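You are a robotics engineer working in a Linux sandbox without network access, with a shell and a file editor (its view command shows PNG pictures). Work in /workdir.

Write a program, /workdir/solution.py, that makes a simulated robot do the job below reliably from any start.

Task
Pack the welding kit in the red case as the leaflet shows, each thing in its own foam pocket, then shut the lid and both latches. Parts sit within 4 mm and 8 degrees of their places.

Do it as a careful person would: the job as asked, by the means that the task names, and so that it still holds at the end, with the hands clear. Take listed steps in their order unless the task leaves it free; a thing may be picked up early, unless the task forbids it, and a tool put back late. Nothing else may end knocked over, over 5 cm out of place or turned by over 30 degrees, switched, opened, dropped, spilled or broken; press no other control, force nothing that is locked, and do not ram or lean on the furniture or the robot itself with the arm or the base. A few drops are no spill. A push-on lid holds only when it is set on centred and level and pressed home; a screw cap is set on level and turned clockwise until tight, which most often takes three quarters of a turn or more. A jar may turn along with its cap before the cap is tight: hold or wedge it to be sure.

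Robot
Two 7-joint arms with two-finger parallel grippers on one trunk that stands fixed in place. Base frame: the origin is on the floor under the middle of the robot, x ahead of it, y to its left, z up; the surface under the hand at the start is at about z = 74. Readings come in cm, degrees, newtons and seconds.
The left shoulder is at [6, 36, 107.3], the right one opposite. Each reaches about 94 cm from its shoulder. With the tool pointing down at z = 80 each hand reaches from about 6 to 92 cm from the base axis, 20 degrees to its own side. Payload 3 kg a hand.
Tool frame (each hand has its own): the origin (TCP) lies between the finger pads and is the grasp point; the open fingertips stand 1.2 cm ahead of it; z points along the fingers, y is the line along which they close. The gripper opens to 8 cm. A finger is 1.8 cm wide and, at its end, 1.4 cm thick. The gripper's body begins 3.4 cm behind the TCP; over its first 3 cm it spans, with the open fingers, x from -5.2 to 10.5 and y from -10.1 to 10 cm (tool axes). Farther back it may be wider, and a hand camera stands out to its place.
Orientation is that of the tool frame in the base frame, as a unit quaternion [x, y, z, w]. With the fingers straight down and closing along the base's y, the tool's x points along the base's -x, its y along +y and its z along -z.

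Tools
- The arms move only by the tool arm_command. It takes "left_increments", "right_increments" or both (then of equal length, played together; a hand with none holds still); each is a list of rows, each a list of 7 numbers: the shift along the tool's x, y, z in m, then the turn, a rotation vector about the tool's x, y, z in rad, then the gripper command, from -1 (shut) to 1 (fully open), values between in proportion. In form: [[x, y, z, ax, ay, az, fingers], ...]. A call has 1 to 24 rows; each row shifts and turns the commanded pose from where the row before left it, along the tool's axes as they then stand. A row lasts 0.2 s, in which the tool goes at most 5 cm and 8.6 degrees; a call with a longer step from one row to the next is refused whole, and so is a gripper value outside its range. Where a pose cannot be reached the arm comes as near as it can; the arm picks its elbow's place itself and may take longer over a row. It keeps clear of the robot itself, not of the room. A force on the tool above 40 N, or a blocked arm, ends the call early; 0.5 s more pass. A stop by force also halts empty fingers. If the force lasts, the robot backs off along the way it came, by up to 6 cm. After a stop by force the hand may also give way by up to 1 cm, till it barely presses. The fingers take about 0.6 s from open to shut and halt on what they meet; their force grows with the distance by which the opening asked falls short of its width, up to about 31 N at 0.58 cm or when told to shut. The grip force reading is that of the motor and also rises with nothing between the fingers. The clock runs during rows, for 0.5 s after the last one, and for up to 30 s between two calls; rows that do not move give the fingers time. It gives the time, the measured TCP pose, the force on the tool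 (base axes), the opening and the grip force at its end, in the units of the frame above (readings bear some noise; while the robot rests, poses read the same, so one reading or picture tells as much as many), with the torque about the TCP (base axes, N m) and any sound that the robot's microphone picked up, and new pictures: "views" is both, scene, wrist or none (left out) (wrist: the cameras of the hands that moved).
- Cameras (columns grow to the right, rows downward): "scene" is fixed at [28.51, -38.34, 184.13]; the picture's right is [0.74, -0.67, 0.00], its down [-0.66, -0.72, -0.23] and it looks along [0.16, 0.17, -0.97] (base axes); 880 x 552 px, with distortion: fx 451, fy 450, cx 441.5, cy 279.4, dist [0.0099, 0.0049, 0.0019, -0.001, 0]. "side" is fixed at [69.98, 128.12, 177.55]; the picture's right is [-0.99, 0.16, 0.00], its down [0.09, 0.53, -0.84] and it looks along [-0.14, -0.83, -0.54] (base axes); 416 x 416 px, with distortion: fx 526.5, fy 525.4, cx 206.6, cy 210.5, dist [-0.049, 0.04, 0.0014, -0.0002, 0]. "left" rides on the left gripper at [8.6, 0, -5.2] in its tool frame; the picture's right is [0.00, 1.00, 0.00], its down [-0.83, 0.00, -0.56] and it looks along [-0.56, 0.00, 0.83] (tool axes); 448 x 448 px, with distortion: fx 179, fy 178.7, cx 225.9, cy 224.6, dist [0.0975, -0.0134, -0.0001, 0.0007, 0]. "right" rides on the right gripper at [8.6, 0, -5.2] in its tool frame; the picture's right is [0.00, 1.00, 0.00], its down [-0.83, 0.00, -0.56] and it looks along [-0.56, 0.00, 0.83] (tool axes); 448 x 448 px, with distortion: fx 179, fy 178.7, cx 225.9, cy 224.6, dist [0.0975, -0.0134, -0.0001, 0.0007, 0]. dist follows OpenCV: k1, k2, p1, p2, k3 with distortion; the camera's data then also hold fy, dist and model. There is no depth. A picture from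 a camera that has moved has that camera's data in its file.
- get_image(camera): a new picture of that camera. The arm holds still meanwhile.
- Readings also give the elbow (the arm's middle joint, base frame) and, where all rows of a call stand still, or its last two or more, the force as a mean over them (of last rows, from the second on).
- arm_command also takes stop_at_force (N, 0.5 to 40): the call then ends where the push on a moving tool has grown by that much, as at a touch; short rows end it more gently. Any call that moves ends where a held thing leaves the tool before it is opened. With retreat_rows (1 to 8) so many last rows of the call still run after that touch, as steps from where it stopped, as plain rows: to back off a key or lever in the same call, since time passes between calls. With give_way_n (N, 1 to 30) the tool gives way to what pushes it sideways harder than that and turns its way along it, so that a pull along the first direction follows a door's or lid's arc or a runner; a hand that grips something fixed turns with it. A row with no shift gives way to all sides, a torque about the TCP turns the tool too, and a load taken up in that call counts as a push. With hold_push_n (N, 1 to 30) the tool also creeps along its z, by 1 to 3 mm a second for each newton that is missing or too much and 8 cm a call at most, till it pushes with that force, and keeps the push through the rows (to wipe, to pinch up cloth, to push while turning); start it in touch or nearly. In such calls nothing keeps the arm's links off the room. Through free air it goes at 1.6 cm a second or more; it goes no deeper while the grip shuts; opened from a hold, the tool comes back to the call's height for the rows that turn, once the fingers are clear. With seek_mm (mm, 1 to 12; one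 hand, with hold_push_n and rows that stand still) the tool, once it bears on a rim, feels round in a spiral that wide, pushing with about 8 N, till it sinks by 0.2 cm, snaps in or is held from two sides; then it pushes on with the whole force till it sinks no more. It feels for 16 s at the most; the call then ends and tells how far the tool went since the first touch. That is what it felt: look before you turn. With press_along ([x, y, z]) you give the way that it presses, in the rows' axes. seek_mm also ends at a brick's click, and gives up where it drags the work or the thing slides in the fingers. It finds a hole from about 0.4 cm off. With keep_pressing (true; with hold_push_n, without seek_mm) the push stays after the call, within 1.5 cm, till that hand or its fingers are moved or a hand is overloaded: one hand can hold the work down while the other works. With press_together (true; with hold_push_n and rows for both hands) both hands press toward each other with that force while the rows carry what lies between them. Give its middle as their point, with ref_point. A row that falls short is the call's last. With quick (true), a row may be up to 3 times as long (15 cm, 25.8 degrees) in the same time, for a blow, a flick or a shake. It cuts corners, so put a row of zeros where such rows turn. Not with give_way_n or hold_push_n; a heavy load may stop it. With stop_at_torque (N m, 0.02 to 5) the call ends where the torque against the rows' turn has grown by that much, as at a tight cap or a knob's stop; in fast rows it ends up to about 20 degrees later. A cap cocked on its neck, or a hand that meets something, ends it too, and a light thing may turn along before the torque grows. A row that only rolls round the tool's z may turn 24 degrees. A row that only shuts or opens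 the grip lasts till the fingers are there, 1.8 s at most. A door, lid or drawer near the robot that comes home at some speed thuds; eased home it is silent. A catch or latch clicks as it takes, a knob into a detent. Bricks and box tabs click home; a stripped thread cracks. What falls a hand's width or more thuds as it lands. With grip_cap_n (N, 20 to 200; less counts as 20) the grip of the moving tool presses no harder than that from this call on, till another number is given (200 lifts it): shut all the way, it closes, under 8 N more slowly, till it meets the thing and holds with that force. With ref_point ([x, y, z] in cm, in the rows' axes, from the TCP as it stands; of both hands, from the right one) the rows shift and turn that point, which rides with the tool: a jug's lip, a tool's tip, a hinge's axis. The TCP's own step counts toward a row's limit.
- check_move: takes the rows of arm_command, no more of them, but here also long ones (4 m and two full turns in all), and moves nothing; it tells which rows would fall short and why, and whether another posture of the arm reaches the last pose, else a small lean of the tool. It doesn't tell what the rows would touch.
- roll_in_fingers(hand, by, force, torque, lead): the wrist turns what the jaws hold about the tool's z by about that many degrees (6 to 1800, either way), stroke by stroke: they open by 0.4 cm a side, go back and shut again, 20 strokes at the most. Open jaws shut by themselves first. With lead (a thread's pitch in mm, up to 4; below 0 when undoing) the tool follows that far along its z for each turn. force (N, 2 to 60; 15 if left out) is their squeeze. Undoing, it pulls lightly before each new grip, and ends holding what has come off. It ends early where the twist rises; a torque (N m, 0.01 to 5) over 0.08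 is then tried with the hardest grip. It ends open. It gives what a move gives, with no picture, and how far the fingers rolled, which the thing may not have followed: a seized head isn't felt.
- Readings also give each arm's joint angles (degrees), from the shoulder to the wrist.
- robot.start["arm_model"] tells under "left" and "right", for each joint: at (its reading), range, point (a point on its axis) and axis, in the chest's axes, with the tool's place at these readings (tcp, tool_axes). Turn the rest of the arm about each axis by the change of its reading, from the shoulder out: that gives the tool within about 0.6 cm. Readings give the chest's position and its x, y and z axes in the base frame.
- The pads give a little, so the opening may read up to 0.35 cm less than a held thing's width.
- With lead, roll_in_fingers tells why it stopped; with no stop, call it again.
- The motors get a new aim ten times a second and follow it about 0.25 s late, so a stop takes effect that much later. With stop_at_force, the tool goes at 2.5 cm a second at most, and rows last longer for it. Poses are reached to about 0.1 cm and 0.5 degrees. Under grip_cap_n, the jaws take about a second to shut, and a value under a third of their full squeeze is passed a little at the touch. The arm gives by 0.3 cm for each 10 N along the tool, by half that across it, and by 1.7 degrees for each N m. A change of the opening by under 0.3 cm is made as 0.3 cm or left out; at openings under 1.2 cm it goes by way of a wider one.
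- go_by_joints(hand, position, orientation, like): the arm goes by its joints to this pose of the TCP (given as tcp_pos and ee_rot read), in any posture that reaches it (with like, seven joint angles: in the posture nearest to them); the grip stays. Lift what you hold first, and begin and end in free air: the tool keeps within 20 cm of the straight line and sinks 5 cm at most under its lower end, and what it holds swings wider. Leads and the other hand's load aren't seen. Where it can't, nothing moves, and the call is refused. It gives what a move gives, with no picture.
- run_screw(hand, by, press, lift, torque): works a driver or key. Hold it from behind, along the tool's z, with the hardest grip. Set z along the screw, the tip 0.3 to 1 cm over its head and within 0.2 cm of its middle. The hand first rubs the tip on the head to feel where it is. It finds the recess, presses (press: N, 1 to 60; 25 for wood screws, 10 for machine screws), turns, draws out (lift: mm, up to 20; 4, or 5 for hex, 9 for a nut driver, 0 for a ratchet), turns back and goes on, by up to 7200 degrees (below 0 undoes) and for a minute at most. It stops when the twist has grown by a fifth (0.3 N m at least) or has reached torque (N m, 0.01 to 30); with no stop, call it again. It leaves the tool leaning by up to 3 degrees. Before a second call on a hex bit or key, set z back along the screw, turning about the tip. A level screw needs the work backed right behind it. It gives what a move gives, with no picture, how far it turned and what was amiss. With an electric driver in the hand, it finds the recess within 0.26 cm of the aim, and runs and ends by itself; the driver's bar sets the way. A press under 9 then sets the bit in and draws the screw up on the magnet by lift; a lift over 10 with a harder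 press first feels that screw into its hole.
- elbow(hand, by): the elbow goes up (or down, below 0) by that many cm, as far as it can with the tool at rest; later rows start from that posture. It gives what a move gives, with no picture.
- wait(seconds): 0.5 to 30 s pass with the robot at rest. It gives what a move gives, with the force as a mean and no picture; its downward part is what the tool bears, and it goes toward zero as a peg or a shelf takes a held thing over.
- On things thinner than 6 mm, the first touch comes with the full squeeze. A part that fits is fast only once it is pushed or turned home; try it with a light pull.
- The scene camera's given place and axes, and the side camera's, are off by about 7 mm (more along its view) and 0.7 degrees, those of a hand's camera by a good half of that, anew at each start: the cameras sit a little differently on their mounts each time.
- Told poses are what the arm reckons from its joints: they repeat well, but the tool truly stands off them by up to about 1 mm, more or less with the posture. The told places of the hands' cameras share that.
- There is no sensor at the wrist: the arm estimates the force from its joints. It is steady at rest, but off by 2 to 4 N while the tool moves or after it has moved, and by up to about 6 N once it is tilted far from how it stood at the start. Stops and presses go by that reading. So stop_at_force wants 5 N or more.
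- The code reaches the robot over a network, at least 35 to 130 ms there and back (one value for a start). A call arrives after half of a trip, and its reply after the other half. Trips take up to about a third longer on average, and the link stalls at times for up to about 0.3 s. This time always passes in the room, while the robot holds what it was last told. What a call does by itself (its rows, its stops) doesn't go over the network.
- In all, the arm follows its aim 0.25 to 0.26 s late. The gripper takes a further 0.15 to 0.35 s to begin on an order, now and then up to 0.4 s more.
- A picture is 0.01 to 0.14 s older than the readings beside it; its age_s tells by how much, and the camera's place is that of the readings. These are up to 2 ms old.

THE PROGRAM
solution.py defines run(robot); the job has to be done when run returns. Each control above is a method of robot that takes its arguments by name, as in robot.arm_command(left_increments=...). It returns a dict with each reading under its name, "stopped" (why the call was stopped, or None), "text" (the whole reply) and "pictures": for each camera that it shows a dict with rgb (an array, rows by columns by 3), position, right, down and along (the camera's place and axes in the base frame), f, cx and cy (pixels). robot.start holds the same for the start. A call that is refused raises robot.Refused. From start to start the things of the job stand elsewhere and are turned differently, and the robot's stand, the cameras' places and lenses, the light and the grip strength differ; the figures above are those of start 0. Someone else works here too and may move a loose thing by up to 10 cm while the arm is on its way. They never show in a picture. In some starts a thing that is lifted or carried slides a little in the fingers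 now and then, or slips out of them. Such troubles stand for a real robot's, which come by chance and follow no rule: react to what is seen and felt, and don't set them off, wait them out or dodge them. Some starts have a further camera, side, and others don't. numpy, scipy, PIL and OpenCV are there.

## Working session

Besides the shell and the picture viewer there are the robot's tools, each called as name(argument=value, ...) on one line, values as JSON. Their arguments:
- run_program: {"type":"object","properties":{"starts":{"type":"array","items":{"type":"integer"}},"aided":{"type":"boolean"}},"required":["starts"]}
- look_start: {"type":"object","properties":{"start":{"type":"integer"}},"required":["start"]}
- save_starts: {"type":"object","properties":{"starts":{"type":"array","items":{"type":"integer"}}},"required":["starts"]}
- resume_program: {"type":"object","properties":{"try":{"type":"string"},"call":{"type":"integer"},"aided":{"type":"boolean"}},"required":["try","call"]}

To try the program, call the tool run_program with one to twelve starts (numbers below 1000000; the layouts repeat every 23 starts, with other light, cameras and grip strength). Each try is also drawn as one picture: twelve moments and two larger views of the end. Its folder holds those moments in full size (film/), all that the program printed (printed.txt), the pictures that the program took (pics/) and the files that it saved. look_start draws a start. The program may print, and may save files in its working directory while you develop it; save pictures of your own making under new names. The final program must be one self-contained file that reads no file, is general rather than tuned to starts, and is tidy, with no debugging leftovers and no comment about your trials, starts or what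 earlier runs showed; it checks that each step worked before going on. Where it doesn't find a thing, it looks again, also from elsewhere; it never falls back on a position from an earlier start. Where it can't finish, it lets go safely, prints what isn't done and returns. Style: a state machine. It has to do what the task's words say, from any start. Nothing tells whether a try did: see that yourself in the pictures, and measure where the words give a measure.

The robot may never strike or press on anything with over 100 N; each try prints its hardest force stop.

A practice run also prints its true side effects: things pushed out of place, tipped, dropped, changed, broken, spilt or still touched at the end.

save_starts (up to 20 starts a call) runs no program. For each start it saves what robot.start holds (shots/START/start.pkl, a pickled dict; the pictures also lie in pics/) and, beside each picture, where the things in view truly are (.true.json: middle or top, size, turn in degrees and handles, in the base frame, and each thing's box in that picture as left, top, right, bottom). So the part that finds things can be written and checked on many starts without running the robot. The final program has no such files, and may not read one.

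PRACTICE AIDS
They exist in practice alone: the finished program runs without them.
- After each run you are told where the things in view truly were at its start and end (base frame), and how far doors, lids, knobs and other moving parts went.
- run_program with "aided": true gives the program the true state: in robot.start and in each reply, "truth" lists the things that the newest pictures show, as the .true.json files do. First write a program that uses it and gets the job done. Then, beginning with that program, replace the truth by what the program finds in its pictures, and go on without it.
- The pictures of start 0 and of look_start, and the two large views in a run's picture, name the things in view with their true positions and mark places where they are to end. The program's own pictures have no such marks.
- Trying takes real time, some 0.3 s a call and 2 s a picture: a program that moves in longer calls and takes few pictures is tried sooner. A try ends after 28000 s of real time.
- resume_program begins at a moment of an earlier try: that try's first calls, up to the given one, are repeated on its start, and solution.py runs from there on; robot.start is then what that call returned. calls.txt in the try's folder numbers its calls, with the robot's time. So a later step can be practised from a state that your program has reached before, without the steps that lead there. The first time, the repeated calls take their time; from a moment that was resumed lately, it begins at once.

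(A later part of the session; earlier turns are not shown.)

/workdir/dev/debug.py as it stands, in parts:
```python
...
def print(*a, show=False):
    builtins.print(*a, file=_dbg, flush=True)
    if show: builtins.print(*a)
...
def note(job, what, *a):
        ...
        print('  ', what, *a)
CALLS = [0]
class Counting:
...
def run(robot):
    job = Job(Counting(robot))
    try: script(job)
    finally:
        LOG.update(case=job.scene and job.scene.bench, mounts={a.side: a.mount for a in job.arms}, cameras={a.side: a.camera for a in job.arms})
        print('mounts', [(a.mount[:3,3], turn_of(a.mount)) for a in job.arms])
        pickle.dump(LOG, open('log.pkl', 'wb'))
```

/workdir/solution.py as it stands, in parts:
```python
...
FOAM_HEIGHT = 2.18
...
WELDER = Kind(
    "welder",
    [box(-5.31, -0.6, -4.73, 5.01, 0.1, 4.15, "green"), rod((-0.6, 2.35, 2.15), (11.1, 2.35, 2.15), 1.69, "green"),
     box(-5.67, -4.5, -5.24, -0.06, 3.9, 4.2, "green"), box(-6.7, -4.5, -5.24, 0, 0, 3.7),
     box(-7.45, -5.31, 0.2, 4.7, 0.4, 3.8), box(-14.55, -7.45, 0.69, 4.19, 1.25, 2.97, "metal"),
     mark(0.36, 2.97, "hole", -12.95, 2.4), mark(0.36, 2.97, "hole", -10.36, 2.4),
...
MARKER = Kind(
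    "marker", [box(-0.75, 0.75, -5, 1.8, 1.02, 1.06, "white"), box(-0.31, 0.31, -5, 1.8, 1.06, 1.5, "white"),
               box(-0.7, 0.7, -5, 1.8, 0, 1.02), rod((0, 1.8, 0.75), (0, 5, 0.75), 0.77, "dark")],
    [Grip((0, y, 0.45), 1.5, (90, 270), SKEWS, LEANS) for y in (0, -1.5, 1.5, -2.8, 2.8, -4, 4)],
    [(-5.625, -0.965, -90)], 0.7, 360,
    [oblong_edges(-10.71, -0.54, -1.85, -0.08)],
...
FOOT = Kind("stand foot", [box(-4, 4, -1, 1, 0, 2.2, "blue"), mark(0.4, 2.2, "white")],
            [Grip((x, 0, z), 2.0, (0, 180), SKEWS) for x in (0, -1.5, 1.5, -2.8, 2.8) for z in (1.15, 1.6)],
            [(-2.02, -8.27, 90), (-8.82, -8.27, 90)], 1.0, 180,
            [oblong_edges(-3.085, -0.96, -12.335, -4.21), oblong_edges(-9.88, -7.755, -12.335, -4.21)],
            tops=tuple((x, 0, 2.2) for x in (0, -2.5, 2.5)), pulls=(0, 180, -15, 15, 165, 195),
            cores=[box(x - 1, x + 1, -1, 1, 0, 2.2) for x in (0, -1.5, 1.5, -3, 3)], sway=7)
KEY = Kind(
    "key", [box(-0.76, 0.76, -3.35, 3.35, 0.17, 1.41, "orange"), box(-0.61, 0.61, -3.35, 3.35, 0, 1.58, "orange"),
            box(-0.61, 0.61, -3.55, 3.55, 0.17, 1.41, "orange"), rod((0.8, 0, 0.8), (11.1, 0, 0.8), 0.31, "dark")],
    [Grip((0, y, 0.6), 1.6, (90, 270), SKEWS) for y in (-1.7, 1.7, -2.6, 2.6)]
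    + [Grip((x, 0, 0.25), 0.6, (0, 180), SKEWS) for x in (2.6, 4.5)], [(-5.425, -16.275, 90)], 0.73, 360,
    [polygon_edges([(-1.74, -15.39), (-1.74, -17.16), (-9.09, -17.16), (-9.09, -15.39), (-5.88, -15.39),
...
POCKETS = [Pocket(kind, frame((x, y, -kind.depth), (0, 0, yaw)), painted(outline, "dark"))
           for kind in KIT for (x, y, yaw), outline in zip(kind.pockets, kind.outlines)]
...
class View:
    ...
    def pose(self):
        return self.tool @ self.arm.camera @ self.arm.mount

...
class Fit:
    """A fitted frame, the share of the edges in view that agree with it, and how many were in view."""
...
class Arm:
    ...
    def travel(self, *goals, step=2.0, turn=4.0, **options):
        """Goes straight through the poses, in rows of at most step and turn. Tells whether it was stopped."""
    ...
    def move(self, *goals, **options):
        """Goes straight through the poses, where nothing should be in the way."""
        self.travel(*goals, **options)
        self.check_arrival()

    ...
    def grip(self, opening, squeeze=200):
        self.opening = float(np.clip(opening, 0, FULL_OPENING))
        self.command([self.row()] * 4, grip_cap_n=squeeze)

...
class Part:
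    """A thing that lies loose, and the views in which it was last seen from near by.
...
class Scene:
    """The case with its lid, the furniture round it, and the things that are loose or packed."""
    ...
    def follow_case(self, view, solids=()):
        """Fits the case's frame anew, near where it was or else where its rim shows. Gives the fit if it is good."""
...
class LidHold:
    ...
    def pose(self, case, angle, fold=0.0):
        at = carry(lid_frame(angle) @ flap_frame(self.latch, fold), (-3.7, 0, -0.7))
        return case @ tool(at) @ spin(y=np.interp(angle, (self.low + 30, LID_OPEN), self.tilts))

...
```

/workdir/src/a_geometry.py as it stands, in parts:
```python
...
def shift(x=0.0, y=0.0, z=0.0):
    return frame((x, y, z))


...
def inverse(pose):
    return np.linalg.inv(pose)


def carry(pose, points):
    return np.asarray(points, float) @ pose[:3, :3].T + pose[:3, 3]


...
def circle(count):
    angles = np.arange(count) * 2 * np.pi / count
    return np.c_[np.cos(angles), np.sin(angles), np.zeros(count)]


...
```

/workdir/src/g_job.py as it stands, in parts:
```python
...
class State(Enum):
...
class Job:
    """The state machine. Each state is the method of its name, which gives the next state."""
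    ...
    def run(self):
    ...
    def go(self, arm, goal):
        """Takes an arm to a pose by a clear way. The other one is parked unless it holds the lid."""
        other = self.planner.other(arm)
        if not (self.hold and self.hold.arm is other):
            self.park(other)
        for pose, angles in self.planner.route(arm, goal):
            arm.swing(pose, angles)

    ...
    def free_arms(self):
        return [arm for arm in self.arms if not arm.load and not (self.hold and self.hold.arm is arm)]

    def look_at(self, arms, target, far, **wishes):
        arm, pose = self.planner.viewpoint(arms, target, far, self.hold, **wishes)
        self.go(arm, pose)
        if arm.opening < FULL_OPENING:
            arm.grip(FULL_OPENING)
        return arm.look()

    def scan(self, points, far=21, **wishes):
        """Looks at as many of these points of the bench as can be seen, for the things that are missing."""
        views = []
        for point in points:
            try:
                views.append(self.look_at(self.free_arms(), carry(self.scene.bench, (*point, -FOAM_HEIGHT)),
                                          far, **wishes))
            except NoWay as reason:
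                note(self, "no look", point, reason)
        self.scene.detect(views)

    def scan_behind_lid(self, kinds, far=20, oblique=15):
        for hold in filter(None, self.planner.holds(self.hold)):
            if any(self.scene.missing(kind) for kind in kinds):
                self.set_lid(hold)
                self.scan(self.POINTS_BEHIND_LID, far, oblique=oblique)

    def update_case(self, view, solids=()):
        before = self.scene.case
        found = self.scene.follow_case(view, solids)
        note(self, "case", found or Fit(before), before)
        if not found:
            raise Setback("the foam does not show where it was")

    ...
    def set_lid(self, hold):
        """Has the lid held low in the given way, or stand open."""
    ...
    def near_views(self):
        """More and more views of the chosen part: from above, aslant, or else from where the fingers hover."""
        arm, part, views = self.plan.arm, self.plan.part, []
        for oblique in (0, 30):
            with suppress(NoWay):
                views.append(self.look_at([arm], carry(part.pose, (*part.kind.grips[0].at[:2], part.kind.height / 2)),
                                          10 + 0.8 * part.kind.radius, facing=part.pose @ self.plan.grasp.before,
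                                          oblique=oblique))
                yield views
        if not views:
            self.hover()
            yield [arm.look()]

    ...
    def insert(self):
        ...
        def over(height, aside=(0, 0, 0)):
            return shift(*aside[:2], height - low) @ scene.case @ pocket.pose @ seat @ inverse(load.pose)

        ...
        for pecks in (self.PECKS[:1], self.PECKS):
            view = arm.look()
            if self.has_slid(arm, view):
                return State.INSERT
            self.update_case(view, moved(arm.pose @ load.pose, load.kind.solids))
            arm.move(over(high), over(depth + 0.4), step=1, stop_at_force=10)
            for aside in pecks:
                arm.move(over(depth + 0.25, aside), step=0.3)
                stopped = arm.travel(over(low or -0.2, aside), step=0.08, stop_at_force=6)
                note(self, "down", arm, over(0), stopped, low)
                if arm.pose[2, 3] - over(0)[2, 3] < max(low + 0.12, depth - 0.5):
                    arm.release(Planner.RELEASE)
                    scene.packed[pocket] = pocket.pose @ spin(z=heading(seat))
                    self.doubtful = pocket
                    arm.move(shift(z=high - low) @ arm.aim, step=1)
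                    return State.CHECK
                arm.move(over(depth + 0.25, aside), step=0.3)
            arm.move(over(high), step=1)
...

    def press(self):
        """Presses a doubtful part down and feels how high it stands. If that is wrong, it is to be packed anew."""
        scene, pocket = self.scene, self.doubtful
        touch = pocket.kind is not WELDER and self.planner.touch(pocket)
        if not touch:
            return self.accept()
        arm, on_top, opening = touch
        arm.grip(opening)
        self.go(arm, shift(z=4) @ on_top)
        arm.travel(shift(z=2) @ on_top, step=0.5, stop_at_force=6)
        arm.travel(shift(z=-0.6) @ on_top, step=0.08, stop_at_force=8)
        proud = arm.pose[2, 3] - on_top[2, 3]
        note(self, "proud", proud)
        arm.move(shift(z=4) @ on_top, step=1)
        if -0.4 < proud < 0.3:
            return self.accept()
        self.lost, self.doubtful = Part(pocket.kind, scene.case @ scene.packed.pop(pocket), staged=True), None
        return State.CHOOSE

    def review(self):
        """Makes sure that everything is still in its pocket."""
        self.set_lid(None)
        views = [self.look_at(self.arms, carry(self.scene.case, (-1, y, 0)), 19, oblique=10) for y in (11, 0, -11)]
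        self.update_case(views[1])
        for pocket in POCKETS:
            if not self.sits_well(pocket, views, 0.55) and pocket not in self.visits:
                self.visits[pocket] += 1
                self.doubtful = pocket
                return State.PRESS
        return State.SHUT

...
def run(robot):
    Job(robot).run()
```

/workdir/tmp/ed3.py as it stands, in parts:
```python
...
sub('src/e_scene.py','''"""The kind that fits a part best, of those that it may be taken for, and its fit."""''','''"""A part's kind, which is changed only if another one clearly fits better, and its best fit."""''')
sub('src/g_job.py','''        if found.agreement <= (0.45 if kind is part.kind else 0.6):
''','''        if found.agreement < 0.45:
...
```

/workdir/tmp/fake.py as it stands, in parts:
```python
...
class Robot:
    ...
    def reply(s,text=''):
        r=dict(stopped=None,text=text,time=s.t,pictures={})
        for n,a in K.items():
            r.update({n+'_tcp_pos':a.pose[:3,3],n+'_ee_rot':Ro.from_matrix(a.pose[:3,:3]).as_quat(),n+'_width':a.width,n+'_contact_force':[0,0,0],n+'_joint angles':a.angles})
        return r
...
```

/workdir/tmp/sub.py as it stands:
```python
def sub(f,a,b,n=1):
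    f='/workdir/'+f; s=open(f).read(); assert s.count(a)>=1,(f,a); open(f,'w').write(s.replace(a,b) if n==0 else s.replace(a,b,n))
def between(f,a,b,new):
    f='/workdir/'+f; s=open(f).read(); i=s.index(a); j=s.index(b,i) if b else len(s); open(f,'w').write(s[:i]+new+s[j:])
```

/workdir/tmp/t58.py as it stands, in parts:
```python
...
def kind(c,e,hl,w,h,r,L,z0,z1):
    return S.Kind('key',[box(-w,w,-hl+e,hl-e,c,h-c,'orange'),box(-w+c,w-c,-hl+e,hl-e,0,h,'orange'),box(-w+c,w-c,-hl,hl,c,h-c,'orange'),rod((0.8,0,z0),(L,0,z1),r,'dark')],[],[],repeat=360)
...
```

```bash
cd /workdir; sed -n '/call675\]/,/call1010/p' runs/029_start61/debug.txt | cut -c1-185 | head -90; echo; head -14 runs/029_start82/debug.txt | cut -c1-200; echo; sed -n '/call780\]/,/REVIEW/p' runs/029_start86/debug.txt | cut -c1-170 | grep -v "^      call" | awk 'NR<14 || NR>24' | head -40
```

```text
[1355s cpu248 call675] PICK stand foot [ 8.5 28.1] left yaw37 slant8 skew0 open3.2 lid105.0 direct 
   #145 hover 0.94 n107 d[ 0.01  0.   -0.04] r[-0.  0.  0.] z73.94 t0
   #145 last 0.93 n64 d[ 0.03  0.02 -0.  ] r[-0.  0.  0.] z73.94 t0
   #146 load 0.95 n50 d[0.03 0.01 0.01] r[-0.   0.   0.3]
      call682 arm_command [] stopped in row 5 (left hand): the held thing left the tool; the commanded pose is now the measured one
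PICK: the stand foot has slipped out of the fingers
[1366s cpu248 call682] RECOVER 
   #147 case 0.98 n194 d[-0.04 -0.   -0.04] r[ 0.  -0.  -0.1] z76.16 t0
[1382s cpu248 call691] CHOOSE 
[1382s cpu248 call691] TRACE 
   #155 guess 0.91 n310 d[-0.31 -0.33 -3.  ] r[ 0.  -0.1 36.4] z74.00 t0
   #155 traced 0.89 n448 d[-0.32 -0.33 -3.01] r[-0.   0.1 36.4] z73.99 t0
[1447s cpu274 call719] CHOOSE woodenblo(-10,39,0) key(28,-11,35) standfoot(8,28,36)
[1447s cpu274 call719] INSPECT stand foot [ 8.5 28.1] left yaw36 slant8 skew0 open3.2 lid105.0 direct 
   #156 inspect 1.00 n44 d[-0.01 -0.01 -0.  ] r[-0.   0.   0.2] z74.00 t0
[1466s cpu275 call722] PICK stand foot [ 8.5 28.1] left yaw37 slant8 skew0 open3.2 lid105.0 direct 
   #157 hover 0.91 n108 d[ 0.01  0.01 -0.04] r[-0.  0. -0.] z73.96 t0
   #157 last 0.94 n64 d[ 0.04  0.03 -0.  ] r[-0.   0.  -0.1] z73.96 t0
   #158 load 0.93 n50 d[0.04 0.01 0.  ] r[-0.  0. -0.]
[1478s cpu275 call729] INSERT 
   #159 load 0.93 n50 d[ 0.01 -0.01 -0.  ] r[0. 0. 0.]
   #159 case 1.00 n78 d[0.07 0.03 0.02] r[0.  0.  0.1] z76.18 t0
   down d[-0.   -0.01  0.61] r[ 0.3 -0.1  0. ] F[-0.2 -3.4  1.8] w1.97 q[ 52.  50.   2.  85.  -8.  52. -31.] (False, np.float64(0.5))
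[1510s cpu275 call746] CHECK 
   #160 check 0.93 n58 d[-0.    0.01  0.3 ] r[4.3 0.1 0. ] z75.48 t4
   #161 check 0.87 n40 d[-0.05  0.01  0.06] r[ 4.1 -2.2  0.6] z75.24 t5
[1515s cpu276 call750] PRESS 
      call754 arm_command [] stopped in row 24 (left hand): the force on the tool changed by as much as was asked; the commanded pose now lies on the row's line, as far along as the too
   proud 0.6399999999999864
[1527s cpu276 call755] CHOOSE 
[1527s cpu276 call755] TRACE 
   #169 guess 0.74 n250 d[-0.01 -0.06  0.78] r[-125.2  124.6   12.2] z77.78 t172
   #169 traced 0.77 n448 d[-0.07  0.25 -1.34] r[ 7.3 -4.8 90.1] z75.66 t8
[1580s cpu303 call776] CHOOSE woodenblo(-10,39,0) key(28,-11,35) standfoot(-9,-8,90)
[1580s cpu307 call776] PICK stand foot [-8.9 -8.1] right yaw90 slant0 skew2 open3.3 lid105.0  
      call779 arm_command [] stopped in row 14 (right hand): the force on the tool changed by as much as was asked; the commanded pose now lies on the row's line, as far along as the to
PICK: the right arm did not get through (stopped in row 14 (right hand): the force on the tool changed by as much as was asked; the commanded pose now lies on the row's line, as far alo
[1604s cpu307 call779] RECOVER 
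   #170 case 1.00 n86 d[-0.03 -0.08 -0.  ] r[-0.  -0.   0.1] z76.18 t0
[1614s cpu308 call785] CHOOSE woodenblo(-10,39,0) key(28,-11,35) standfoot(-9,-8,90)
[1614s cpu312 call785] INSPECT stand foot [-8.9 -8.1] right yaw-90 slant8 skew2 open3.3 lid105.0  
[1614s cpu312 call785] CHOOSE 
[1614s cpu312 call785] TRACE 
   #178 guess 0.82 n250 d[-0.01 -0.16  0.83] r[-123.8 -125.   -11.1] z77.83 t172
   #178 traced 0.85 n448 d[ 0.02  0.14 -1.33] r[ 5.7 -6.3 90.4] z75.67 t8
[1689s cpu338 call814] CHOOSE woodenblo(-10,39,0) key(28,-11,35) standfoot(-9,-8,91)
[1689s cpu342 call814] PICK stand foot [-8.8 -8.1] right yaw90 slant0 skew0 open3.2 lid105.0  
      call821 arm_command [] stopped in row 14 (right hand): the force on the tool changed by as much as was asked; the commanded pose now lies on the row's line, as far along as the to
PICK: the right arm did not get through (stopped in row 14 (right hand): the force on the tool changed by as much as was asked; the commanded pose now lies on the row's line, as far alo
[1720s cpu342 call821] RECOVER 
   #179 case 0.99 n70 d[0.04 0.06 0.01] r[-0.  0.  0.] z76.19 t0
[1730s cpu342 call827] CHOOSE woodenblo(-10,39,0) key(28,-11,35) standfoot(-9,-8,91)
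[1730s cpu346 call827] INSPECT stand foot [-8.8 -8.1] right yaw90 slant0 skew0 open3.2 lid105.0  
[1730s cpu346 call827] CHOOSE 
[1730s cpu346 call827] TRACE 
   #187 guess 0.76 n250 d[-0.02 -0.15  0.83] r[-123.9 -124.2  -10.6] z77.83 t172
   #187 traced 0.75 n448 d[ 0.02  0.16 -1.32] r[ 5.3 -6.8 90.4] z75.68 t8
[1782s cpu373 call844] CHOOSE woodenblo(-10,39,0) key(28,-11,35) standfoot(-9,-8,91)
[1782s cpu376 call844] PICK stand foot [-8.8 -8.1] right yaw-90 slant8 skew1 open3.2 lid105.0  
   #188 load 0.92 n25 d[0.11 0.   0.02] r[ 0.  -0.  -0.6]
[1812s cpu376 call850] SET_DOWN 
      call854 arm_command [] stopped in row 8 (right hand): the held thing left the tool; the commanded pose is now the measured one
SET_DOWN: the stand foot has slipped out of the fingers
[1821s cpu377 call854] RECOVER 
   #189 case 0.87 n194 d[-0.05  0.01  0.  ] r[ 0.  -0.  -0.1] z76.19 t0
[1831s cpu377 call860] CHOOSE 
[1831s cpu377 call860] TRACE 
   #197 guess 0.84 n261 d[-3.27  1.12  0.13] r[89.2  4.7  4.8] z77.13 t89
   #197 traced 0.84 n380 d[-3.26  1.12  0.12] r[89.7  4.8  4.7] z77.12 t90
[1877s cpu400 call877] CHOOSE woodenblo(-10,39,0) key(28,-11,35) standfoot(-7,-16,6)
[1877s cpu403 call877] PICK stand foot [ -6.7 -15.9] left yaw6 slant34 skew0 open3.4 lid105.0  
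   #198 load 0.34 n24 d[0.02 0.01 0.03] r[ 0.  -0.  -0.3]
[1912s cpu403 call887] SET_DOWN 
   #199 load 0.51 n25 d[-0.  0. -0.] r[-0. -0. -0.]
   set d[ 0.02  0.03 -0.02] r[-0.3 -0.1  0.3] F[-1.6 -2.8  2.5] w2.14 q[50. 71. 10. 57. 69. 36. 72.] ()
[1947s cpu404 call904] CHOOSE 
[1947s cpu404 call904] TRACE 
   #207 guess 0.74 n246 d[-0.99  0.35  0.96] r[ 11.3  89.2 -11.5] z77.96 t90
   #207 traced 0.79 n392 d[-1.02  0.35  0.94] r[ 11.3  89.5 -11.5] z77.94 t90
[1997s cpu427 call924] CHOOSE woodenblo(-10,39,0) key(28,-11,35) standfoot(-9,-30,-83)
[1997s cpu430 call924] PICK stand foot [ -9.  -29.6] right yaw166 slant34 skew0 open3.2 lid105.0  
   #208 load 1.00 n35 d[0.06 0.02 0.  ] r[-0.  -0.   0.6]
[2024s cpu430 call931] SET_DOWN 
   #209 load 1.00 n35 d[-0.  0.  0.] r[-0.  0. -0.]
      call943 arm_command [] stopped in row 14 (right hand): the force on the tool changed by as much as was asked; the commanded pose now lies on the row's line, as far along as the to
   set d[-0.03  0.06 -0.11] r[-0.2 -0.   0.3] F[-0.5 -1.5 -0.8] w1.99 q[ 14.  30.  -8. 134. -68.  49. -21.] ()
[2051s cpu431 call945] CHOOSE woodenblo(-10,39,0) key(28,-11,35) standfoot(-6,-34,-90)
[2051s cpu432 call945] INSPECT stand foot [ -6. -34.] right yaw-90 slant0 skew0 open3.2 lid105.0 direct 
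   #210 inspect 1.00 n52 d[-0.01  0.13 -0.  ] r[-0.  -0.  -0.9] z74.00 t0
[2057s cpu432 call948] PICK stand foot [ -6.  -33.9] right yaw-91 slant0 skew0 open3.2 lid105.0 direct 

[0s cpu1 call0] FIND_CASE 
   #0 spot 0.90 n1092 d[ 0.26 -0.63 -0.62] r[0.2 0.1 0.3] z75.56 t0
[11s cpu2 call4] CALIBRATE 
   #6 calibrate 0.98 n5231 d[0. 0. 0.] r[0. 0. 0.] z76.18 t0
   #12 calibrate 0.54 n5243 d[0. 0. 0.] r[0. 0. 0.] z76.18 t0
CALIBRATE: the left camera's pictures do not agree
[68s cpu9 call32] RECOVER 
[73s cpu9 call34] CALIBRATE 
   #18 calibrate 0.98 n5243 d[0. 0. 0.] r[0. 0. 0.] z76.18 t0
   #24 calibrate 0.97 n5135 d[0. 0. 0.] r[0. 0. 0.] z76.18 t0
[127s cpu17 call66] SURVEY 
   #38 case 0.98 n829 d[ 0.03 -0.01 -0.02] r[ 0.   0.  -0.2] z76.16 t0
[270s cpu64 call135] CHOOSE welder(2,-36,-177) woodenblo(-10,39,0) tapemeasu(-4,-25,-101) standfoot(6,27,49) key(20,-28,-1) marker(26,-15,-162) coupler(21,34) coupler(20,23) mediumcup(-14,25) mediumno
[321s cpu80 call145] INSPECT welder [  2.3 -36.2] right yaw-87 slant8 skew0 open7.4 lid105.0 direct 

[1543s cpu188 call780] PICK key [ 24.  -27.8] right yaw78 slant15 skew0 open2.8 lid105.0 direct 
   #153 hover 0.83 n183 d[ 0.01 -0.01  0.03] r[-0. -0. -0.] z73.99 t0
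   #153 last 0.77 n95 d[ 0.01 -0.01  0.  ] r[-0. -0. -0.] z74.00 t0
   #154 load 0.77 n43 d[-0.    0.01 -0.02] r[-0.   0.  -0.8]
[1560s cpu189 call789] INSERT 
   #155 load 0.08 n43 d[0. 0. 0.] r[-0.  0.  0.]
   #155 load 0.66 n45 d[-0.13 -0.   -0.17] r[-0.   0.6 -1.3]
[1581s cpu189 call800] INSERT 
   #156 load 0.38 n44 d[0.   0.   0.01] r[-0.  0.  0.]
   #156 load 0.43 n45 d[0.03 0.   0.05] r[ 0.1  2.2 -0.5]
   #156 case 0.94 n119 d[-0.   -0.07 -0.05] r[-0.  -0.  -0.2] z76.18 t0
   down d[0.03 0.01 0.63] r[ 0.1  0.7 -0. ] F[0.2 0.2 0.2] w1.52 q[  11.   18.    4.  146.    5.   33. -172.] (True, np.float64(0.1))
   #157 load 0.01 n44 d[0. 0. 0.] r[-0. -0.  0.]
   down d[-0.08  0.01  0.83] r[-0.1 -0.1  0.1] F[1.1 1.2 0.8] w1.52 q[   9.   18.    5.  145.    3.   34. -171.] (True, np.float64(0.30000000000000004))
   down d[-0.09 -0.13  0.77] r[0.4 0.1 0.2] F[-0.3  0.7  1.3] w1.52 q[   9.   18.    5.  145.    4.   34. -172.] (True, np.float64(0.30000000000000004))
   down d[ 0.01 -0.03  0.72] r[-0.2 -0.1 -0.4] F[0.6 1.4 1.9] w1.52 q[   9.   18.    5.  145.    4.   34. -171.] (True, np.float64(0.30000000000000004))
   down d[ 0.19 -0.02  0.84] r[-0.1 -0.1  0.2] F[ 0.4  0.9 -0.5] w1.52 q[   9.   18.    5.  144.    3.   34. -171.] (True, np.float64(0.30000000000000004))
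   down d[0.18 0.12 0.82] r[0.4 0.1 0.1] F[0.6 1.  1.5] w1.52 q[   9.   18.    6.  144.    4.   34. -172.] (True, np.float64(0.30000000000000004))
   down d[0.04 0.23 0.83] r[-0.2 -0.2 -0.4] F[0.3 0.6 0.5] w1.52 q[   9.   18.    6.  145.    3.   34. -171.] (True, np.float64(0.30000000000000004))
   down d[-0.2   0.08  0.82] r[0.  0.5 0.2] F[0.1 1.8 0.6] w1.52 q[   9.   18.    6.  145.    4.   35. -171.] (True, np.float64(0.30000000000000004))
   down d[-0.23  0.04  0.83] r[-0.1 -0.2  0.2] F[-1.5  1.   0.8] w1.52 q[   9.   18.    6.  145.    3.   34. -171.] (True, np.float64(0.30000000000000004))
   down d[-0.12 -0.14  0.79] r[ 0.3 -0.1 -0.4] F[-0.3 -0.1  0.5] w1.52 q[   8.   18.    6.  145.    4.   34. -172.] (True, np.float64(0.30000000000000004))
   down d[-0.08 -0.21  0.79] r[-0.4  0.1  0.1] F[-0.1  0.1  0.1] w1.52 q[   9.   18.    6.  145.    3.   34. -171.] (True, np.float64(0.30000000000000004))
   down d[ 0.22 -0.15  0.83] r[ 0.3 -0.1  0.1] F[0.2 0.9 0.6] w1.52 q[   8.   18.    6.  144.    3.   34. -172.] (True, np.float64(0.30000000000000004))
INSERT: the key does not go in
[1654s cpu190 call863] SET_DOWN 
   #160 load 0.26 n43 d[ 0.   -0.    0.01] r[-0.  0.  0.]
   set d[-0.01 -0.03  0.06] r[0.1 0.2 0.1] F[1.1 1.1 1.7] w1.52 q[ 14.  25.   4. 163.  35. -24.  10.] ()
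[1690s cpu191 call881] CHOOSE woodenblo(-10,39,0) key(-2,-26,-120)
[1690s cpu192 call881] INSPECT key [ -2. -26.] right yaw150 slant0 skew0 open2.8 lid105.0 direct 
   #161 inspect 0.77 n51 d[ 0.02 -0.01  0.  ] r[-0.  0.  3.] z74.00 t0
[1697s cpu192 call884] PICK key [ -2. -26.] right yaw153 slant0 skew0 open2.8 lid105.0 direct 
   #162 hover 0.81 n149 d[ 0.01 -0.   -0.02] r[ 0.  -0.   0.1] z73.98 t0
   #162 last 0.85 n98 d[ 0.02 -0.01  0.  ] r[-0.   0.  -0.1] z73.98 t0
   #163 load 0.93 n70 d[ 0.01 -0.01  0.04] r[ 0.1  0.  -0.1]
[1710s cpu192 call891] INSERT 
   #164 load 0.66 n70 d[0.   0.01 0.  ] r[ 0.  0. -0.]
   #164 load 0.76 n70 d[0.04 0.01 0.06] r[-0.  -2.1 -0.1]
   #164 case 1.00 n83 d[-0.03  0.05  0.04] r[-0.   0.   0.2] z76.21 t0
   down d[0.05 0.   0.23] r[ 0.1  0.  -0.1] F[0.7 1.1 0.8] w1.52 q[ 18.  16.  -2. 157.   3.   7.  14.] (False, np.float64(0.2))
```

```bash
cd /workdir/tmp && cat > ed5.py <<'E'
from sub import *
sub('src/g_job.py','''            try:
                views.append(self.look_at(self.free_arms(), carry(self.scene.bench, (*point, -FOAM_HEIGHT)),
                                          far, **wishes))
            except NoWay as reason:
                note(self, "no look", point, reason)
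''','''            with suppress(NoWay):
                views.append(self.look_at(self.free_arms(), carry(self.scene.bench, (*point, -FOAM_HEIGHT)), far, **wishes))
''')
sub('src/g_job.py','''        before = self.scene.case
        found = self.scene.follow_case(view, solids)
        note(self, "case", found or Fit(before), before)
        if not found:
''','''        if not self.scene.follow_case(view, solids):
''')
sub('src/g_job.py','''stopped = arm.travel(over(low or -0.2, aside), step=0.08, stop_at_force=6)
                note(self, "down", arm, over(0), stopped, low)''','''arm.travel(over(low or -0.2, aside), step=0.08, stop_at_force=6)
                note(self, "down", arm, over(0), bool(arm.reply["stopped"]), round(float(low), 1))''')
between('src/g_job.py','    def press(','    def review(','''    def press(self):
        """Presses a doubtful part down, rubs it off the pocket's rim if it stands proud, or else has it packed anew."""
        scene, pocket = self.scene, self.doubtful
        touch = pocket.kind is not WELDER and self.planner.touch(pocket)
        if not touch:
            return self.accept()
        arm, on_top, opening = touch
        arm.grip(opening)
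        self.go(arm, shift(z=4) @ on_top)
        arm.travel(shift(z=2) @ on_top, step=0.5, stop_at_force=6)
        for radius in (0.3, 0.5, 0):
            arm.travel(shift(z=-0.6) @ on_top, step=0.08, stop_at_force=8)
            proud = arm.pose[2, 3] - on_top[2, 3]
            note(self, "proud", round(proud, 2))
            if not radius or not 0.25 < proud < pocket.kind.depth:
                break
            arm.travel(*[shift(x, y, proud - 0.2) @ on_top for x, y, _ in radius * circle(4)[[0, 2, 1, 3]]],
                       step=0.1, stop_at_force=15)
            arm.move(shift(z=0.4) @ arm.pose, shift(z=proud + 0.4) @ on_top, step=0.3)
        arm.move(shift(z=4) @ on_top, step=1)
        if -0.4 < proud < 0.3:
            return self.accept()
        self.lost, self.doubtful = Part(pocket.kind, scene.case @ scene.packed.pop(pocket), staged=True), None
        return State.CHOOSE

''')
sub('dev/debug.py','CALLS = [0]','''_follow = Scene.follow_case
def _logged_follow(self, view, solids=()):
    before = self.case; found = _follow(self, view, solids); note(JOB[0], "case", found or Fit(before), before); return found
Scene.follow_case = _logged_follow
JOB = []
CALLS = [0]''')
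sub('dev/debug.py','    job = Job(Counting(robot))\n','    job = Job(Counting(robot)); JOB[:] = [job]\n')
E
python ed5.py; cd ..; cat > final.sh <<'E'
#!/bin/bash
cd /workdir && cat src/[a-g]_*.py | grep -v '^ *note(' > solution.py
E
chmod +x final.sh; cat > dev/k11.py <<'E'
# insert the long parts with a deliberate offset along their length, to test PRESS
def script(job):
    survey, insert, accept = job.survey, job.insert, job.accept
    skip = [p for p in POCKETS if p.kind not in (MARKER, FOOT, KEY)]
    Scene.empty_pockets = lambda s: [p for p in POCKETS if p not in s.packed and (p not in skip or not s.loose)]
    missing = Scene.missing
    done = set()
    def bad_insert():
        pocket = job.pocket; pose = pocket.pose
        if pocket not in done:
            done.add(pocket); k = len(done)
            off = 0.22 * (-1) ** (k + int(job.scene.bench[0, 3]))
            pocket.pose = pose @ (shift(x=off) if pocket.kind is FOOT else shift(y=off))
            print('offset', off)
        try: return insert()
        finally:
            if pocket in job.scene.packed: job.scene.packed[pocket] = pose @ inverse(pocket.pose) @ job.scene.packed[pocket]
            pocket.pose = pose
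    def only_survey():
        Scene.empty_pockets = lambda s: [p for p in POCKETS if p not in s.packed]
        job.resume = State.CHOOSE
        job.scan(job.BENCH_POINTS)
        job.scan_behind_lid([MARKER, FOOT, KEY])
        Scene.empty_pockets = lambda s: [p for p in POCKETS if p not in s.packed and p not in skip]
        job.planner.fetch = lambda hold: None
        return State.CHOOSE
    Scene.empty_pockets = lambda s: [p for p in POCKETS if p not in s.packed]
    job.survey, job.insert = only_survey, bad_insert
    job.review = lambda: (job.set_lid(None), State.FINISH)[1]
    job.run()
E
./build.sh dev/debug.py dev/k11.py; grep -n "def circle" -A4 src/a_geometry.py
```

```text
100:def circle(count):
101-    angles = np.arange(count) * 2 * np.pi / count
102-    return np.c_[np.cos(angles), np.sin(angles), np.zeros(count)]
103-
104-
```

run_program(starts=[0,14,15,8], aided=true)

```text
start 0: the program ran to its end; ended at 1007 s after 537 calls; force stops 0; side effects: none; picture: runs/032_start0/film.png
truly, at the start (base frame, cm): finished welder with tied flex middle [44.7, -55.5, 76.9], turned 179.0 degrees; small cup die middle [54.6, 12.8, 75.5], turned -18.0 degrees; small nose die middle [27.8, 17.7, 75.7], turned 136.0 degrees; medium cup die middle [68.0, 7.4, 75.6], turned 143.0 degrees; medium nose die middle [30.3, 6.5, 75.8], turned 162.0 degrees; large cup die middle [65.6, 23.6, 75.7], turned -96.0 degrees; large nose die middle [37.2, 8.1, 75.9], turned -159.0 degrees; die bolt middle [28.9, -8.3, 75.6], turned -85.0 degrees; die bolt middle [32.8, 21.6, 75.6], turned -173.0 degrees; die bolt middle [49.8, 12.8, 75.6], turned 63.0 degrees; white trial coupler middle [46.3, 22.7, 75.7], turned -27.0 degrees; white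 trial coupler middle [49.1, 6.4, 75.7], turned -142.0 degrees; blue stand foot middle [58.5, 5.4, 75.1], turned -30.0 degrees; blue stand foot middle [62.9, -3.7, 75.1], turned -110.0 degrees; yellow tape measure middle [31.0, -43.3, 75.3], turned -111.0 degrees; pipe marker middle [51.0, -45.2, 74.7], turned 112.0 degrees
truly, at the end (base frame, cm): finished welder with tied flex middle [44.7, -55.5, 76.9], turned 179.0 degrees; small cup die middle [54.6, 12.8, 75.5], turned -18.0 degrees; small nose die middle [27.8, 17.7, 75.7], turned 136.0 degrees; medium cup die middle [68.0, 7.4, 75.6], turned 143.0 degrees; medium nose die middle [30.3, 6.5, 75.8], turned 162.0 degrees; large cup die middle [65.6, 23.6, 75.7], turned -96.0 degrees; large nose die middle [37.2, 8.1, 75.9], turned -159.0 degrees; die bolt middle [28.9, -8.3, 75.6], turned -85.0 degrees; die bolt middle [32.8, 21.6, 75.6], turned -173.0 degrees; die bolt middle [49.8, 12.8, 75.6], turned 63.0 degrees; white trial coupler middle [46.3, 22.7, 75.7], turned -27.0 degrees; white trial coupler middle [49.1, 6.4, 75.7], turned -142.0 degrees; blue stand foot middle [44.6, -27.4, 76.3], turned 90.0 degrees; blue stand foot middle [37.8, -27.4, 76.3], turned 90.0 degrees; yellow tape measure middle [31.0, -43.3, 75.3], turned -111.0 degrees; pipe marker middle [40.9, -20.1, 76.2], turned -90.0 degrees

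start 14: the program ran to its end; ended at 726 s after 379 calls; force stops 0; side effects: none; picture: runs/032_start14/film.png
truly, at the start (base frame, cm): finished welder with tied flex middle [42.9, -43.0, 76.9], turned 180.0 degrees; small cup die middle [53.2, 34.4, 75.5], turned 162.0 degrees; small nose die middle [42.7, 21.1, 75.7], turned -29.0 degrees; medium cup die middle [51.3, 26.7, 75.6], turned 0.0 degrees; medium nose die middle [29.1, -2.1, 75.8], turned -15.0 degrees; large cup die middle [27.2, 35.8, 75.7], turned 61.0 degrees; large nose die middle [33.0, 15.2, 75.9], turned 96.0 degrees; die bolt middle [34.5, 36.4, 75.6], turned -80.0 degrees; die bolt middle [53.9, 21.4, 75.6], turned -146.0 degrees; die bolt middle [57.2, 13.6, 75.6], turned 53.0 degrees; white trial coupler middle [29.5, 28.6, 75.7], turned -88.0 degrees; white trial coupler middle [33.4, 23.5, 75.7], turned 46.0 degrees; blue stand foot middle [74.8, 7.8, 75.1], turned 130.0 degrees; blue stand foot middle [43.9, 13.4, 75.1], turned -173.0 degrees; yellow tape measure middle [32.3, -33.1, 75.3], turned 89.0 degrees; pipe marker middle [42.8, -31.4, 74.7], turned -84.0 degrees
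truly, at the end (base frame, cm): finished welder with tied flex middle [42.9, -43.0, 76.9], turned 180.0 degrees; small cup die middle [53.2, 34.4, 75.5], turned 162.0 degrees; small nose die middle [42.7, 21.1, 75.7], turned -29.0 degrees; medium cup die middle [51.3, 26.7, 75.6], turned 0.0 degrees; medium nose die middle [29.1, -2.1, 75.8], turned -15.0 degrees; large cup die middle [27.2, 35.8, 75.7], turned 61.0 degrees; large nose die middle [33.0, 15.2, 75.9], turned 96.0 degrees; die bolt middle [34.5, 36.4, 75.6], turned -80.0 degrees; die bolt middle [53.9, 21.4, 75.6], turned -146.0 degrees; die bolt middle [57.2, 13.6, 75.6], turned 53.0 degrees; white trial coupler middle [29.5, 28.6, 75.7], turned -88.0 degrees; white trial coupler middle [33.4, 23.5, 75.7], turned 46.0 degrees; blue stand foot middle [37.9, -17.6, 76.3], turned -90.0 degrees; blue stand foot middle [44.7, -17.2, 76.8], turned 91.0 degrees; yellow tape measure middle [32.3, -33.1, 75.3], turned 89.0 degrees; pipe marker middle [40.9, -10.3, 76.2], turned -90.0 degrees

start 15: the program ran to its end; ended at 974 s after 501 calls; force stops 0; side effects: none; picture: runs/032_start15/film.png
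truly, at the start (base frame, cm): finished welder with tied flex middle [56.2, -37.4, 76.9], turned 175.0 degrees; small cup die middle [38.8, 29.2, 75.5], turned -155.0 degrees; small nose die middle [73.3, 35.1, 75.7], turned 24.0 degrees; medium cup die middle [64.0, 26.8, 75.6], turned -45.0 degrees; medium nose die middle [74.2, 19.9, 75.8], turned -83.0 degrees; large cup die middle [56.2, 18.3, 75.7], turned -59.0 degrees; large nose die middle [48.6, 14.2, 75.9], turned 0.0 degrees; die bolt middle [40.8, 36.2, 75.6], turned 144.0 degrees; die bolt middle [49.8, 41.3, 75.6], turned -102.0 degrees; die bolt middle [62.0, 34.6, 75.6], turned -129.0 degrees; white trial coupler middle [39.6, 20.2, 75.7], turned -10.0 degrees; white trial coupler middle [46.9, 35.1, 75.7], turned 171.0 degrees; blue stand foot middle [65.0, 19.1, 75.1], turned 37.0 degrees; blue stand foot middle [84.6, 4.9, 75.1], turned -80.0 degrees; yellow tape measure middle [38.9, 1.2, 75.3], turned 71.0 degrees; pipe marker middle [38.7, -14.0, 74.7], turned -12.0 degrees
truly, at the end (base frame, cm): finished welder with tied flex middle [56.2, -37.4, 76.9], turned 175.0 degrees; small cup die middle [38.8, 29.2, 75.5], turned -155.0 degrees; small nose die middle [73.3, 35.1, 75.7], turned 24.0 degrees; medium cup die middle [64.0, 26.8, 75.6], turned -45.0 degrees; medium nose die middle [74.2, 19.9, 75.8], turned -83.0 degrees; large cup die middle [56.2, 18.3, 75.7], turned -59.0 degrees; large nose die middle [48.6, 14.2, 75.9], turned 0.0 degrees; die bolt middle [40.8, 36.2, 75.6], turned 144.0 degrees; die bolt middle [49.8, 41.3, 75.6], turned -102.0 degrees; die bolt middle [62.0, 34.6, 75.6], turned -129.0 degrees; white trial coupler middle [39.6, 20.2, 75.7], turned -10.0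 degrees; white trial coupler middle [46.9, 35.1, 75.7], turned 171.0 degrees; blue stand foot middle [54.6, -17.4, 76.3], turned -90.0 degrees; blue stand foot middle [47.8, -17.4, 76.3], turned -90.0 degrees; yellow tape measure middle [38.9, 1.2, 75.3], turned 71.0 degrees; pipe marker middle [50.9, -10.1, 76.2], turned -90.0 degrees

start 8: the program ran to its end; ended at 582 s after 327 calls; force stops 2, the hardest at 40 N; side effects: none; picture: runs/032_start8/film.png
truly, at the start (base frame, cm): finished welder with tied flex middle [51.8, -55.3, 76.9], turned -178.0 degrees; small cup die middle [42.3, 25.8, 75.5], turned -58.0 degrees; small nose die middle [69.4, 14.1, 75.7], turned -49.0 degrees; medium cup die middle [73.6, 3.3, 75.6], turned 148.0 degrees; medium nose die middle [51.3, 26.0, 75.8], turned -63.0 degrees; large cup die middle [50.0, 6.7, 75.7], turned 155.0 degrees; large nose die middle [61.5, 21.5, 75.9], turned 141.0 degrees; die bolt middle [40.1, -14.6, 75.6], turned -79.0 degrees; die bolt middle [39.8, 9.9, 75.6], turned 19.0 degrees; die bolt middle [40.0, -10.4, 75.6], turned 42.0 degrees; white trial coupler middle [71.3, 21.8, 75.7], turned -149.0 degrees; white trial coupler middle [63.1, 14.6, 75.7], turned 78.0 degrees; blue stand foot middle [79.1, 11.1, 75.1], turned -143.0 degrees; blue stand foot middle [59.5, 5.5, 75.1], turned -153.0 degrees; yellow tape measure middle [43.1, -43.3, 75.3], turned -87.0 degrees; pipe marker middle [53.3, -43.6, 74.7], turned -65.0 degrees
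truly, at the end (base frame, cm): finished welder with tied flex middle [51.8, -55.3, 76.9], turned -178.0 degrees; small cup die middle [42.3, 25.8, 75.5], turned -58.0 degrees; small nose die middle [69.4, 14.1, 75.7], turned -49.0 degrees; medium cup die middle [73.6, 3.3, 75.6], turned 148.0 degrees; medium nose die middle [51.3, 26.0, 75.8], turned -63.0 degrees; large cup die middle [50.0, 6.7, 75.7], turned 155.0 degrees; large nose die middle [61.5, 21.5, 75.9], turned 141.0 degrees; die bolt middle [40.1, -14.6, 75.6], turned -79.0 degrees; die bolt middle [39.8, 9.9, 75.6], turned 19.0 degrees; die bolt middle [40.0, -10.4, 75.6], turned 42.0 degrees; white trial coupler middle [71.3, 21.8, 75.7], turned -149.0 degrees; white trial coupler middle [63.1, 14.6, 75.7], turned 78.0 degrees; blue stand foot middle [54.5, -27.3, 76.3], turned -90.0 degrees; blue stand foot middle [47.6, -27.4, 76.3], turned 90.0 degrees; yellow tape measure middle [43.1, -43.3, 75.3], turned -87.0 degrees; pipe marker middle [50.9, -20.0, 76.2], turned -90.0 degrees
```

```bash
cd /workdir && for r in runs/032_*; do echo == $r; grep -E "offset|check|proud|down|PICK|^[A-Z_]+:|Trace|Error" $r/debug.txt | sed -e 's/ q\[.*\]//' -e 's/cpu[0-9]* //' -e 's/ r\[[^]]*\] F\[[^]]*\]//' | cut -c1-100 | awk '/down/{n++; l=$0; next} {if(n){print l, "x" n; n=0}; print}' | head -42; done
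```

```text
== runs/032_start0
[247s call113] PICK marker [  4.5 -26.3] right yaw22 slant0 skew0 open2.7 lid105.0 direct 
offset -0.22
   down d[0.06 0.02 0.31] w1.42 (False, 0.3) x3
   #35 check 0.69 n57 d[-0.01  0.01  0.  ] r[ 0.1 -0.3  0.4] z75.51 t0
   #36 check 0.76 n60 d[0.04 0.02 0.16] r[ 0.  -0.8  0.9] z75.66 t1
[317s call155] PICK stand foot [11.9 24.5] left yaw-30 slant0 skew0 open3.2 lid105.0 direct 
offset 0.22
   down d[-0.01  0.03  0.49] w1.94 (False, 0.3) x6
   #51 check 0.67 n58 d[-0.01 -0.    0.09] r[ 3.8 -0.6 -0.7] z75.32 t4
   #52 check 0.53 n57 d[0.01 0.02 0.26] r[0.8 0.3 0.5] z75.50 t1
   proud 0.6
   proud 0.62
   proud 0.63
[515s call263] PICK stand foot [-1.9 -7.8] right yaw90 slant0 skew1 open3.2 lid105.0  
[602s call303] PICK stand foot [11.9 38.2] left yaw-45 slant0 skew0 open3.2 lid105.0 direct 
   down d[ 0.03 -0.1  -0.04] w1.97 (False, 0.0) x1
   #68 check 1.00 n56 d[ 0.   -0.05 -0.06] r[ 1.4  0.1 -0. ] z75.18 t1
[684s call343] PICK stand foot [16.3 15.2] right yaw-158 slant15 skew48 open6.4 lid12.0  
[772s call378] PICK stand foot [ 12. -32.] right yaw-0 slant0 skew0 open3.2 lid105.0 direct 
offset -0.22
   down d[ 0.14 -0.19  0.96] w1.97 (True, 0.5) x16
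INSERT: the stand foot does not go in
[888s call460] PICK stand foot [ -4. -26.] right yaw-0 slant0 skew0 open3.2 lid105.0 direct 
   down d[ 0.04 -0.01  0.54] w1.97 (False, 0.5) x1
   #84 check 1.00 n56 d[ 0.   -0.02 -0.08] r[0.9 0.6 0.1] z75.14 t1
[928s call486] PICK key [ 21.1 -28.3] right yaw-81 slant15 skew0 open2.8 lid105.0 direct 
offset 0.22
   down d[ 0.17 -0.    0.21] w1.54 (False, 0.2) x9
   #90 check 0.90 n67 d[0.03 0.01 0.05] r[-0.4  1.1 -0.2] z75.56 t1
== runs/032_start14
[213s call104] PICK marker [ -3.8 -22.4] right yaw6 slant8 skew0 open2.1 lid105.0 direct 
offset -0.22
   down d[0.14 0.05 0.33] w1.42 (False, 0.3) x3
   #35 check 0.63 n50 d[0.   0.   0.01] r[ 0.  -0.4 -0.1] z75.46 t0
   #36 check 0.81 n52 d[-0.1   0.01 -0.12] r[-0.  -0.2  0.2] z75.33 t0
[270s call140] PICK stand foot [-2.6 22.4] left yaw7 slant8 skew0 open3.2 lid105.0 direct 
offset 0.22
   down d[-0.04  0.03  0.17] w1.95 (True, 0.0) x2
   #42 check 0.83 n56 d[0.01 0.03 0.15] r[-0.4  0.3  0.2] z75.36 t1
[360s call186] PICK stand foot [28.3 16.7] left yaw-171 slant40 skew58 open7.7 lid12.0  
[467s call235] PICK stand foot [14.5 33.1] left yaw30 slant0 skew0 open3.2 lid105.0 direct 
offset -0.22
   down d[-0.    0.03  0.4 ] w1.95 (False, 0.4) x2
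   #54 check 1.00 n56 d[-0.02 -0.03  0.01] r[ 1.4 -0.4 -0.4] z75.23 t1
[557s call283] PICK key [ 23.5 -22.6] right yaw9 slant8 skew20 open3.6 lid12.0  
[646s call325] PICK key [ 16.  -36.1] right yaw-90 slant0 skew0 open2.8 lid105.0 direct 
offset 0.22
   down d[ 0.15 -0.    0.17] w1.55 (False, 0.2) x9
   #65 check 0.90 n59 d[-0.05  0.01 -0.11] r[0.3 0.3 0.4] z75.37 t0
== runs/032_start15
[236s call106] PICK marker [-17.9  -4.9] right yaw78 slant0 skew0 open2.7 lid105.0 direct 
offset -0.22
   down d[ 0.15 -0.02  0.31] w1.4 (False, 0.3) x3
   #35 check 0.89 n44 d[-0.01 -0.01 -0.19] r[ 0.4  0.6 -0.4] z75.33 t1
[292s call141] PICK stand foot [ 8.5 28. ] left yaw37 slant15 skew0 open3.2 lid105.0 direct 
offset 0.22
   down d[-0.01 -0.16  0.34] w1.98 (True, 0.0) x1
   #40 check 0.86 n58 d[0.   0.02 0.28] r[ 0.7  0.4 -0.1] z75.45 t1
   #41 check 0.87 n58 d[0.   0.08 0.44] r[-0.2  0.1  0.1] z75.61 t0
   proud 0.64
   proud 0.04
[469s call217] PICK stand foot [26.5  4.4] right yaw-115 slant46 skew35 open5.1 lid12.0  
[588s call270] PICK stand foot [ 20.4 -35.3] right yaw-36 slant15 skew0 open3.2 lid105.0 direct 
offset -0.22
   down d[0.04 0.23 0.49] w1.98 (False, 0.5) x11
   #59 check 1.00 n56 d[ 0.02  0.02 -0.  ] r[-0.5  0.5  0.2] z75.21 t1
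[724s call354] PICK key [ 27.6 -10.8] right yaw-19 slant28 skew35 open4.6 lid12.0  
[817s call394] PICK key [ 19.9 -38.1] right yaw-60 slant0 skew0 open2.8 lid105.0 direct 
offset 0.22
   down d[ 0.15 -0.12  0.72] w1.55 (True, 0.2) x16
INSERT: the key does not go in
[936s call479] PICK key [-16. -38.] right yaw-90 slant0 skew0 open2.8 lid105.0 direct 
   down d[ 0.   -0.03  0.22] w1.55 (False, 0.2) x1
   #75 check 0.92 n62 d[-0.03 -0.02 -0.13] r[ 0.4  0.1 -0.3] z75.36 t0
== runs/032_start8
[162s call76] PICK marker [ -3.3 -24.6] right yaw25 slant0 skew0 open2.7 lid105.0 direct 
offset -0.22
   down d[0.24 0.05 0.37] w1.41 (False, 0.3) x9
   #31 check 0.88 n45 d[ 0.02  0.   -0.07] r[-0.1  1.1  0.2] z75.41 t1
[245s call126] PICK stand foot [22.6 30.1] left yaw-143 slant15 skew0 open3.2 lid105.0  
PICK: the left arm did not get through (stopped (left hand): the force on the tool passed its limit 
[273s call139] PICK stand foot [22.6 30.1] left yaw85 slant8 skew48 open6.3 lid105.0  
[337s call172] PICK stand foot [-0.1 34.1] right yaw-60 slant0 skew0 open3.2 lid105.0 direct 
offset 0.22
   down d[ 0.1  -0.13 -0.07] w1.96 (True, 0.0) x8
   #42 check 0.99 n56 d[ 0.01  0.02 -0.06] r[-1.3  0.5 -0.4] z75.18 t1
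[419s call230] PICK stand foot [ 2.9 24.6] left yaw27 slant0 skew0 open3.2 lid105.0 direct 
offset -0.22
   down d[-0.05  0.12  0.51] w1.96 (False, 0.5) x5
   #48 check 0.98 n56 d[-0.03 -0.02 -0.05] r[ 1.4 -1.   0.1] z75.17 t2
[500s call278] PICK key [ 20.4 -31.9] right yaw-78 slant8 skew0 open2.8 lid105.0 direct 
offset 0.22
   down d[-0.07 -0.09  0.3 ] w1.54 (False, 0.2) x7
   #54 check 0.73 n73 d[ 0.03 -0.03  0.12] r[-0.8  0.7 -0.1] z75.64 t1
```

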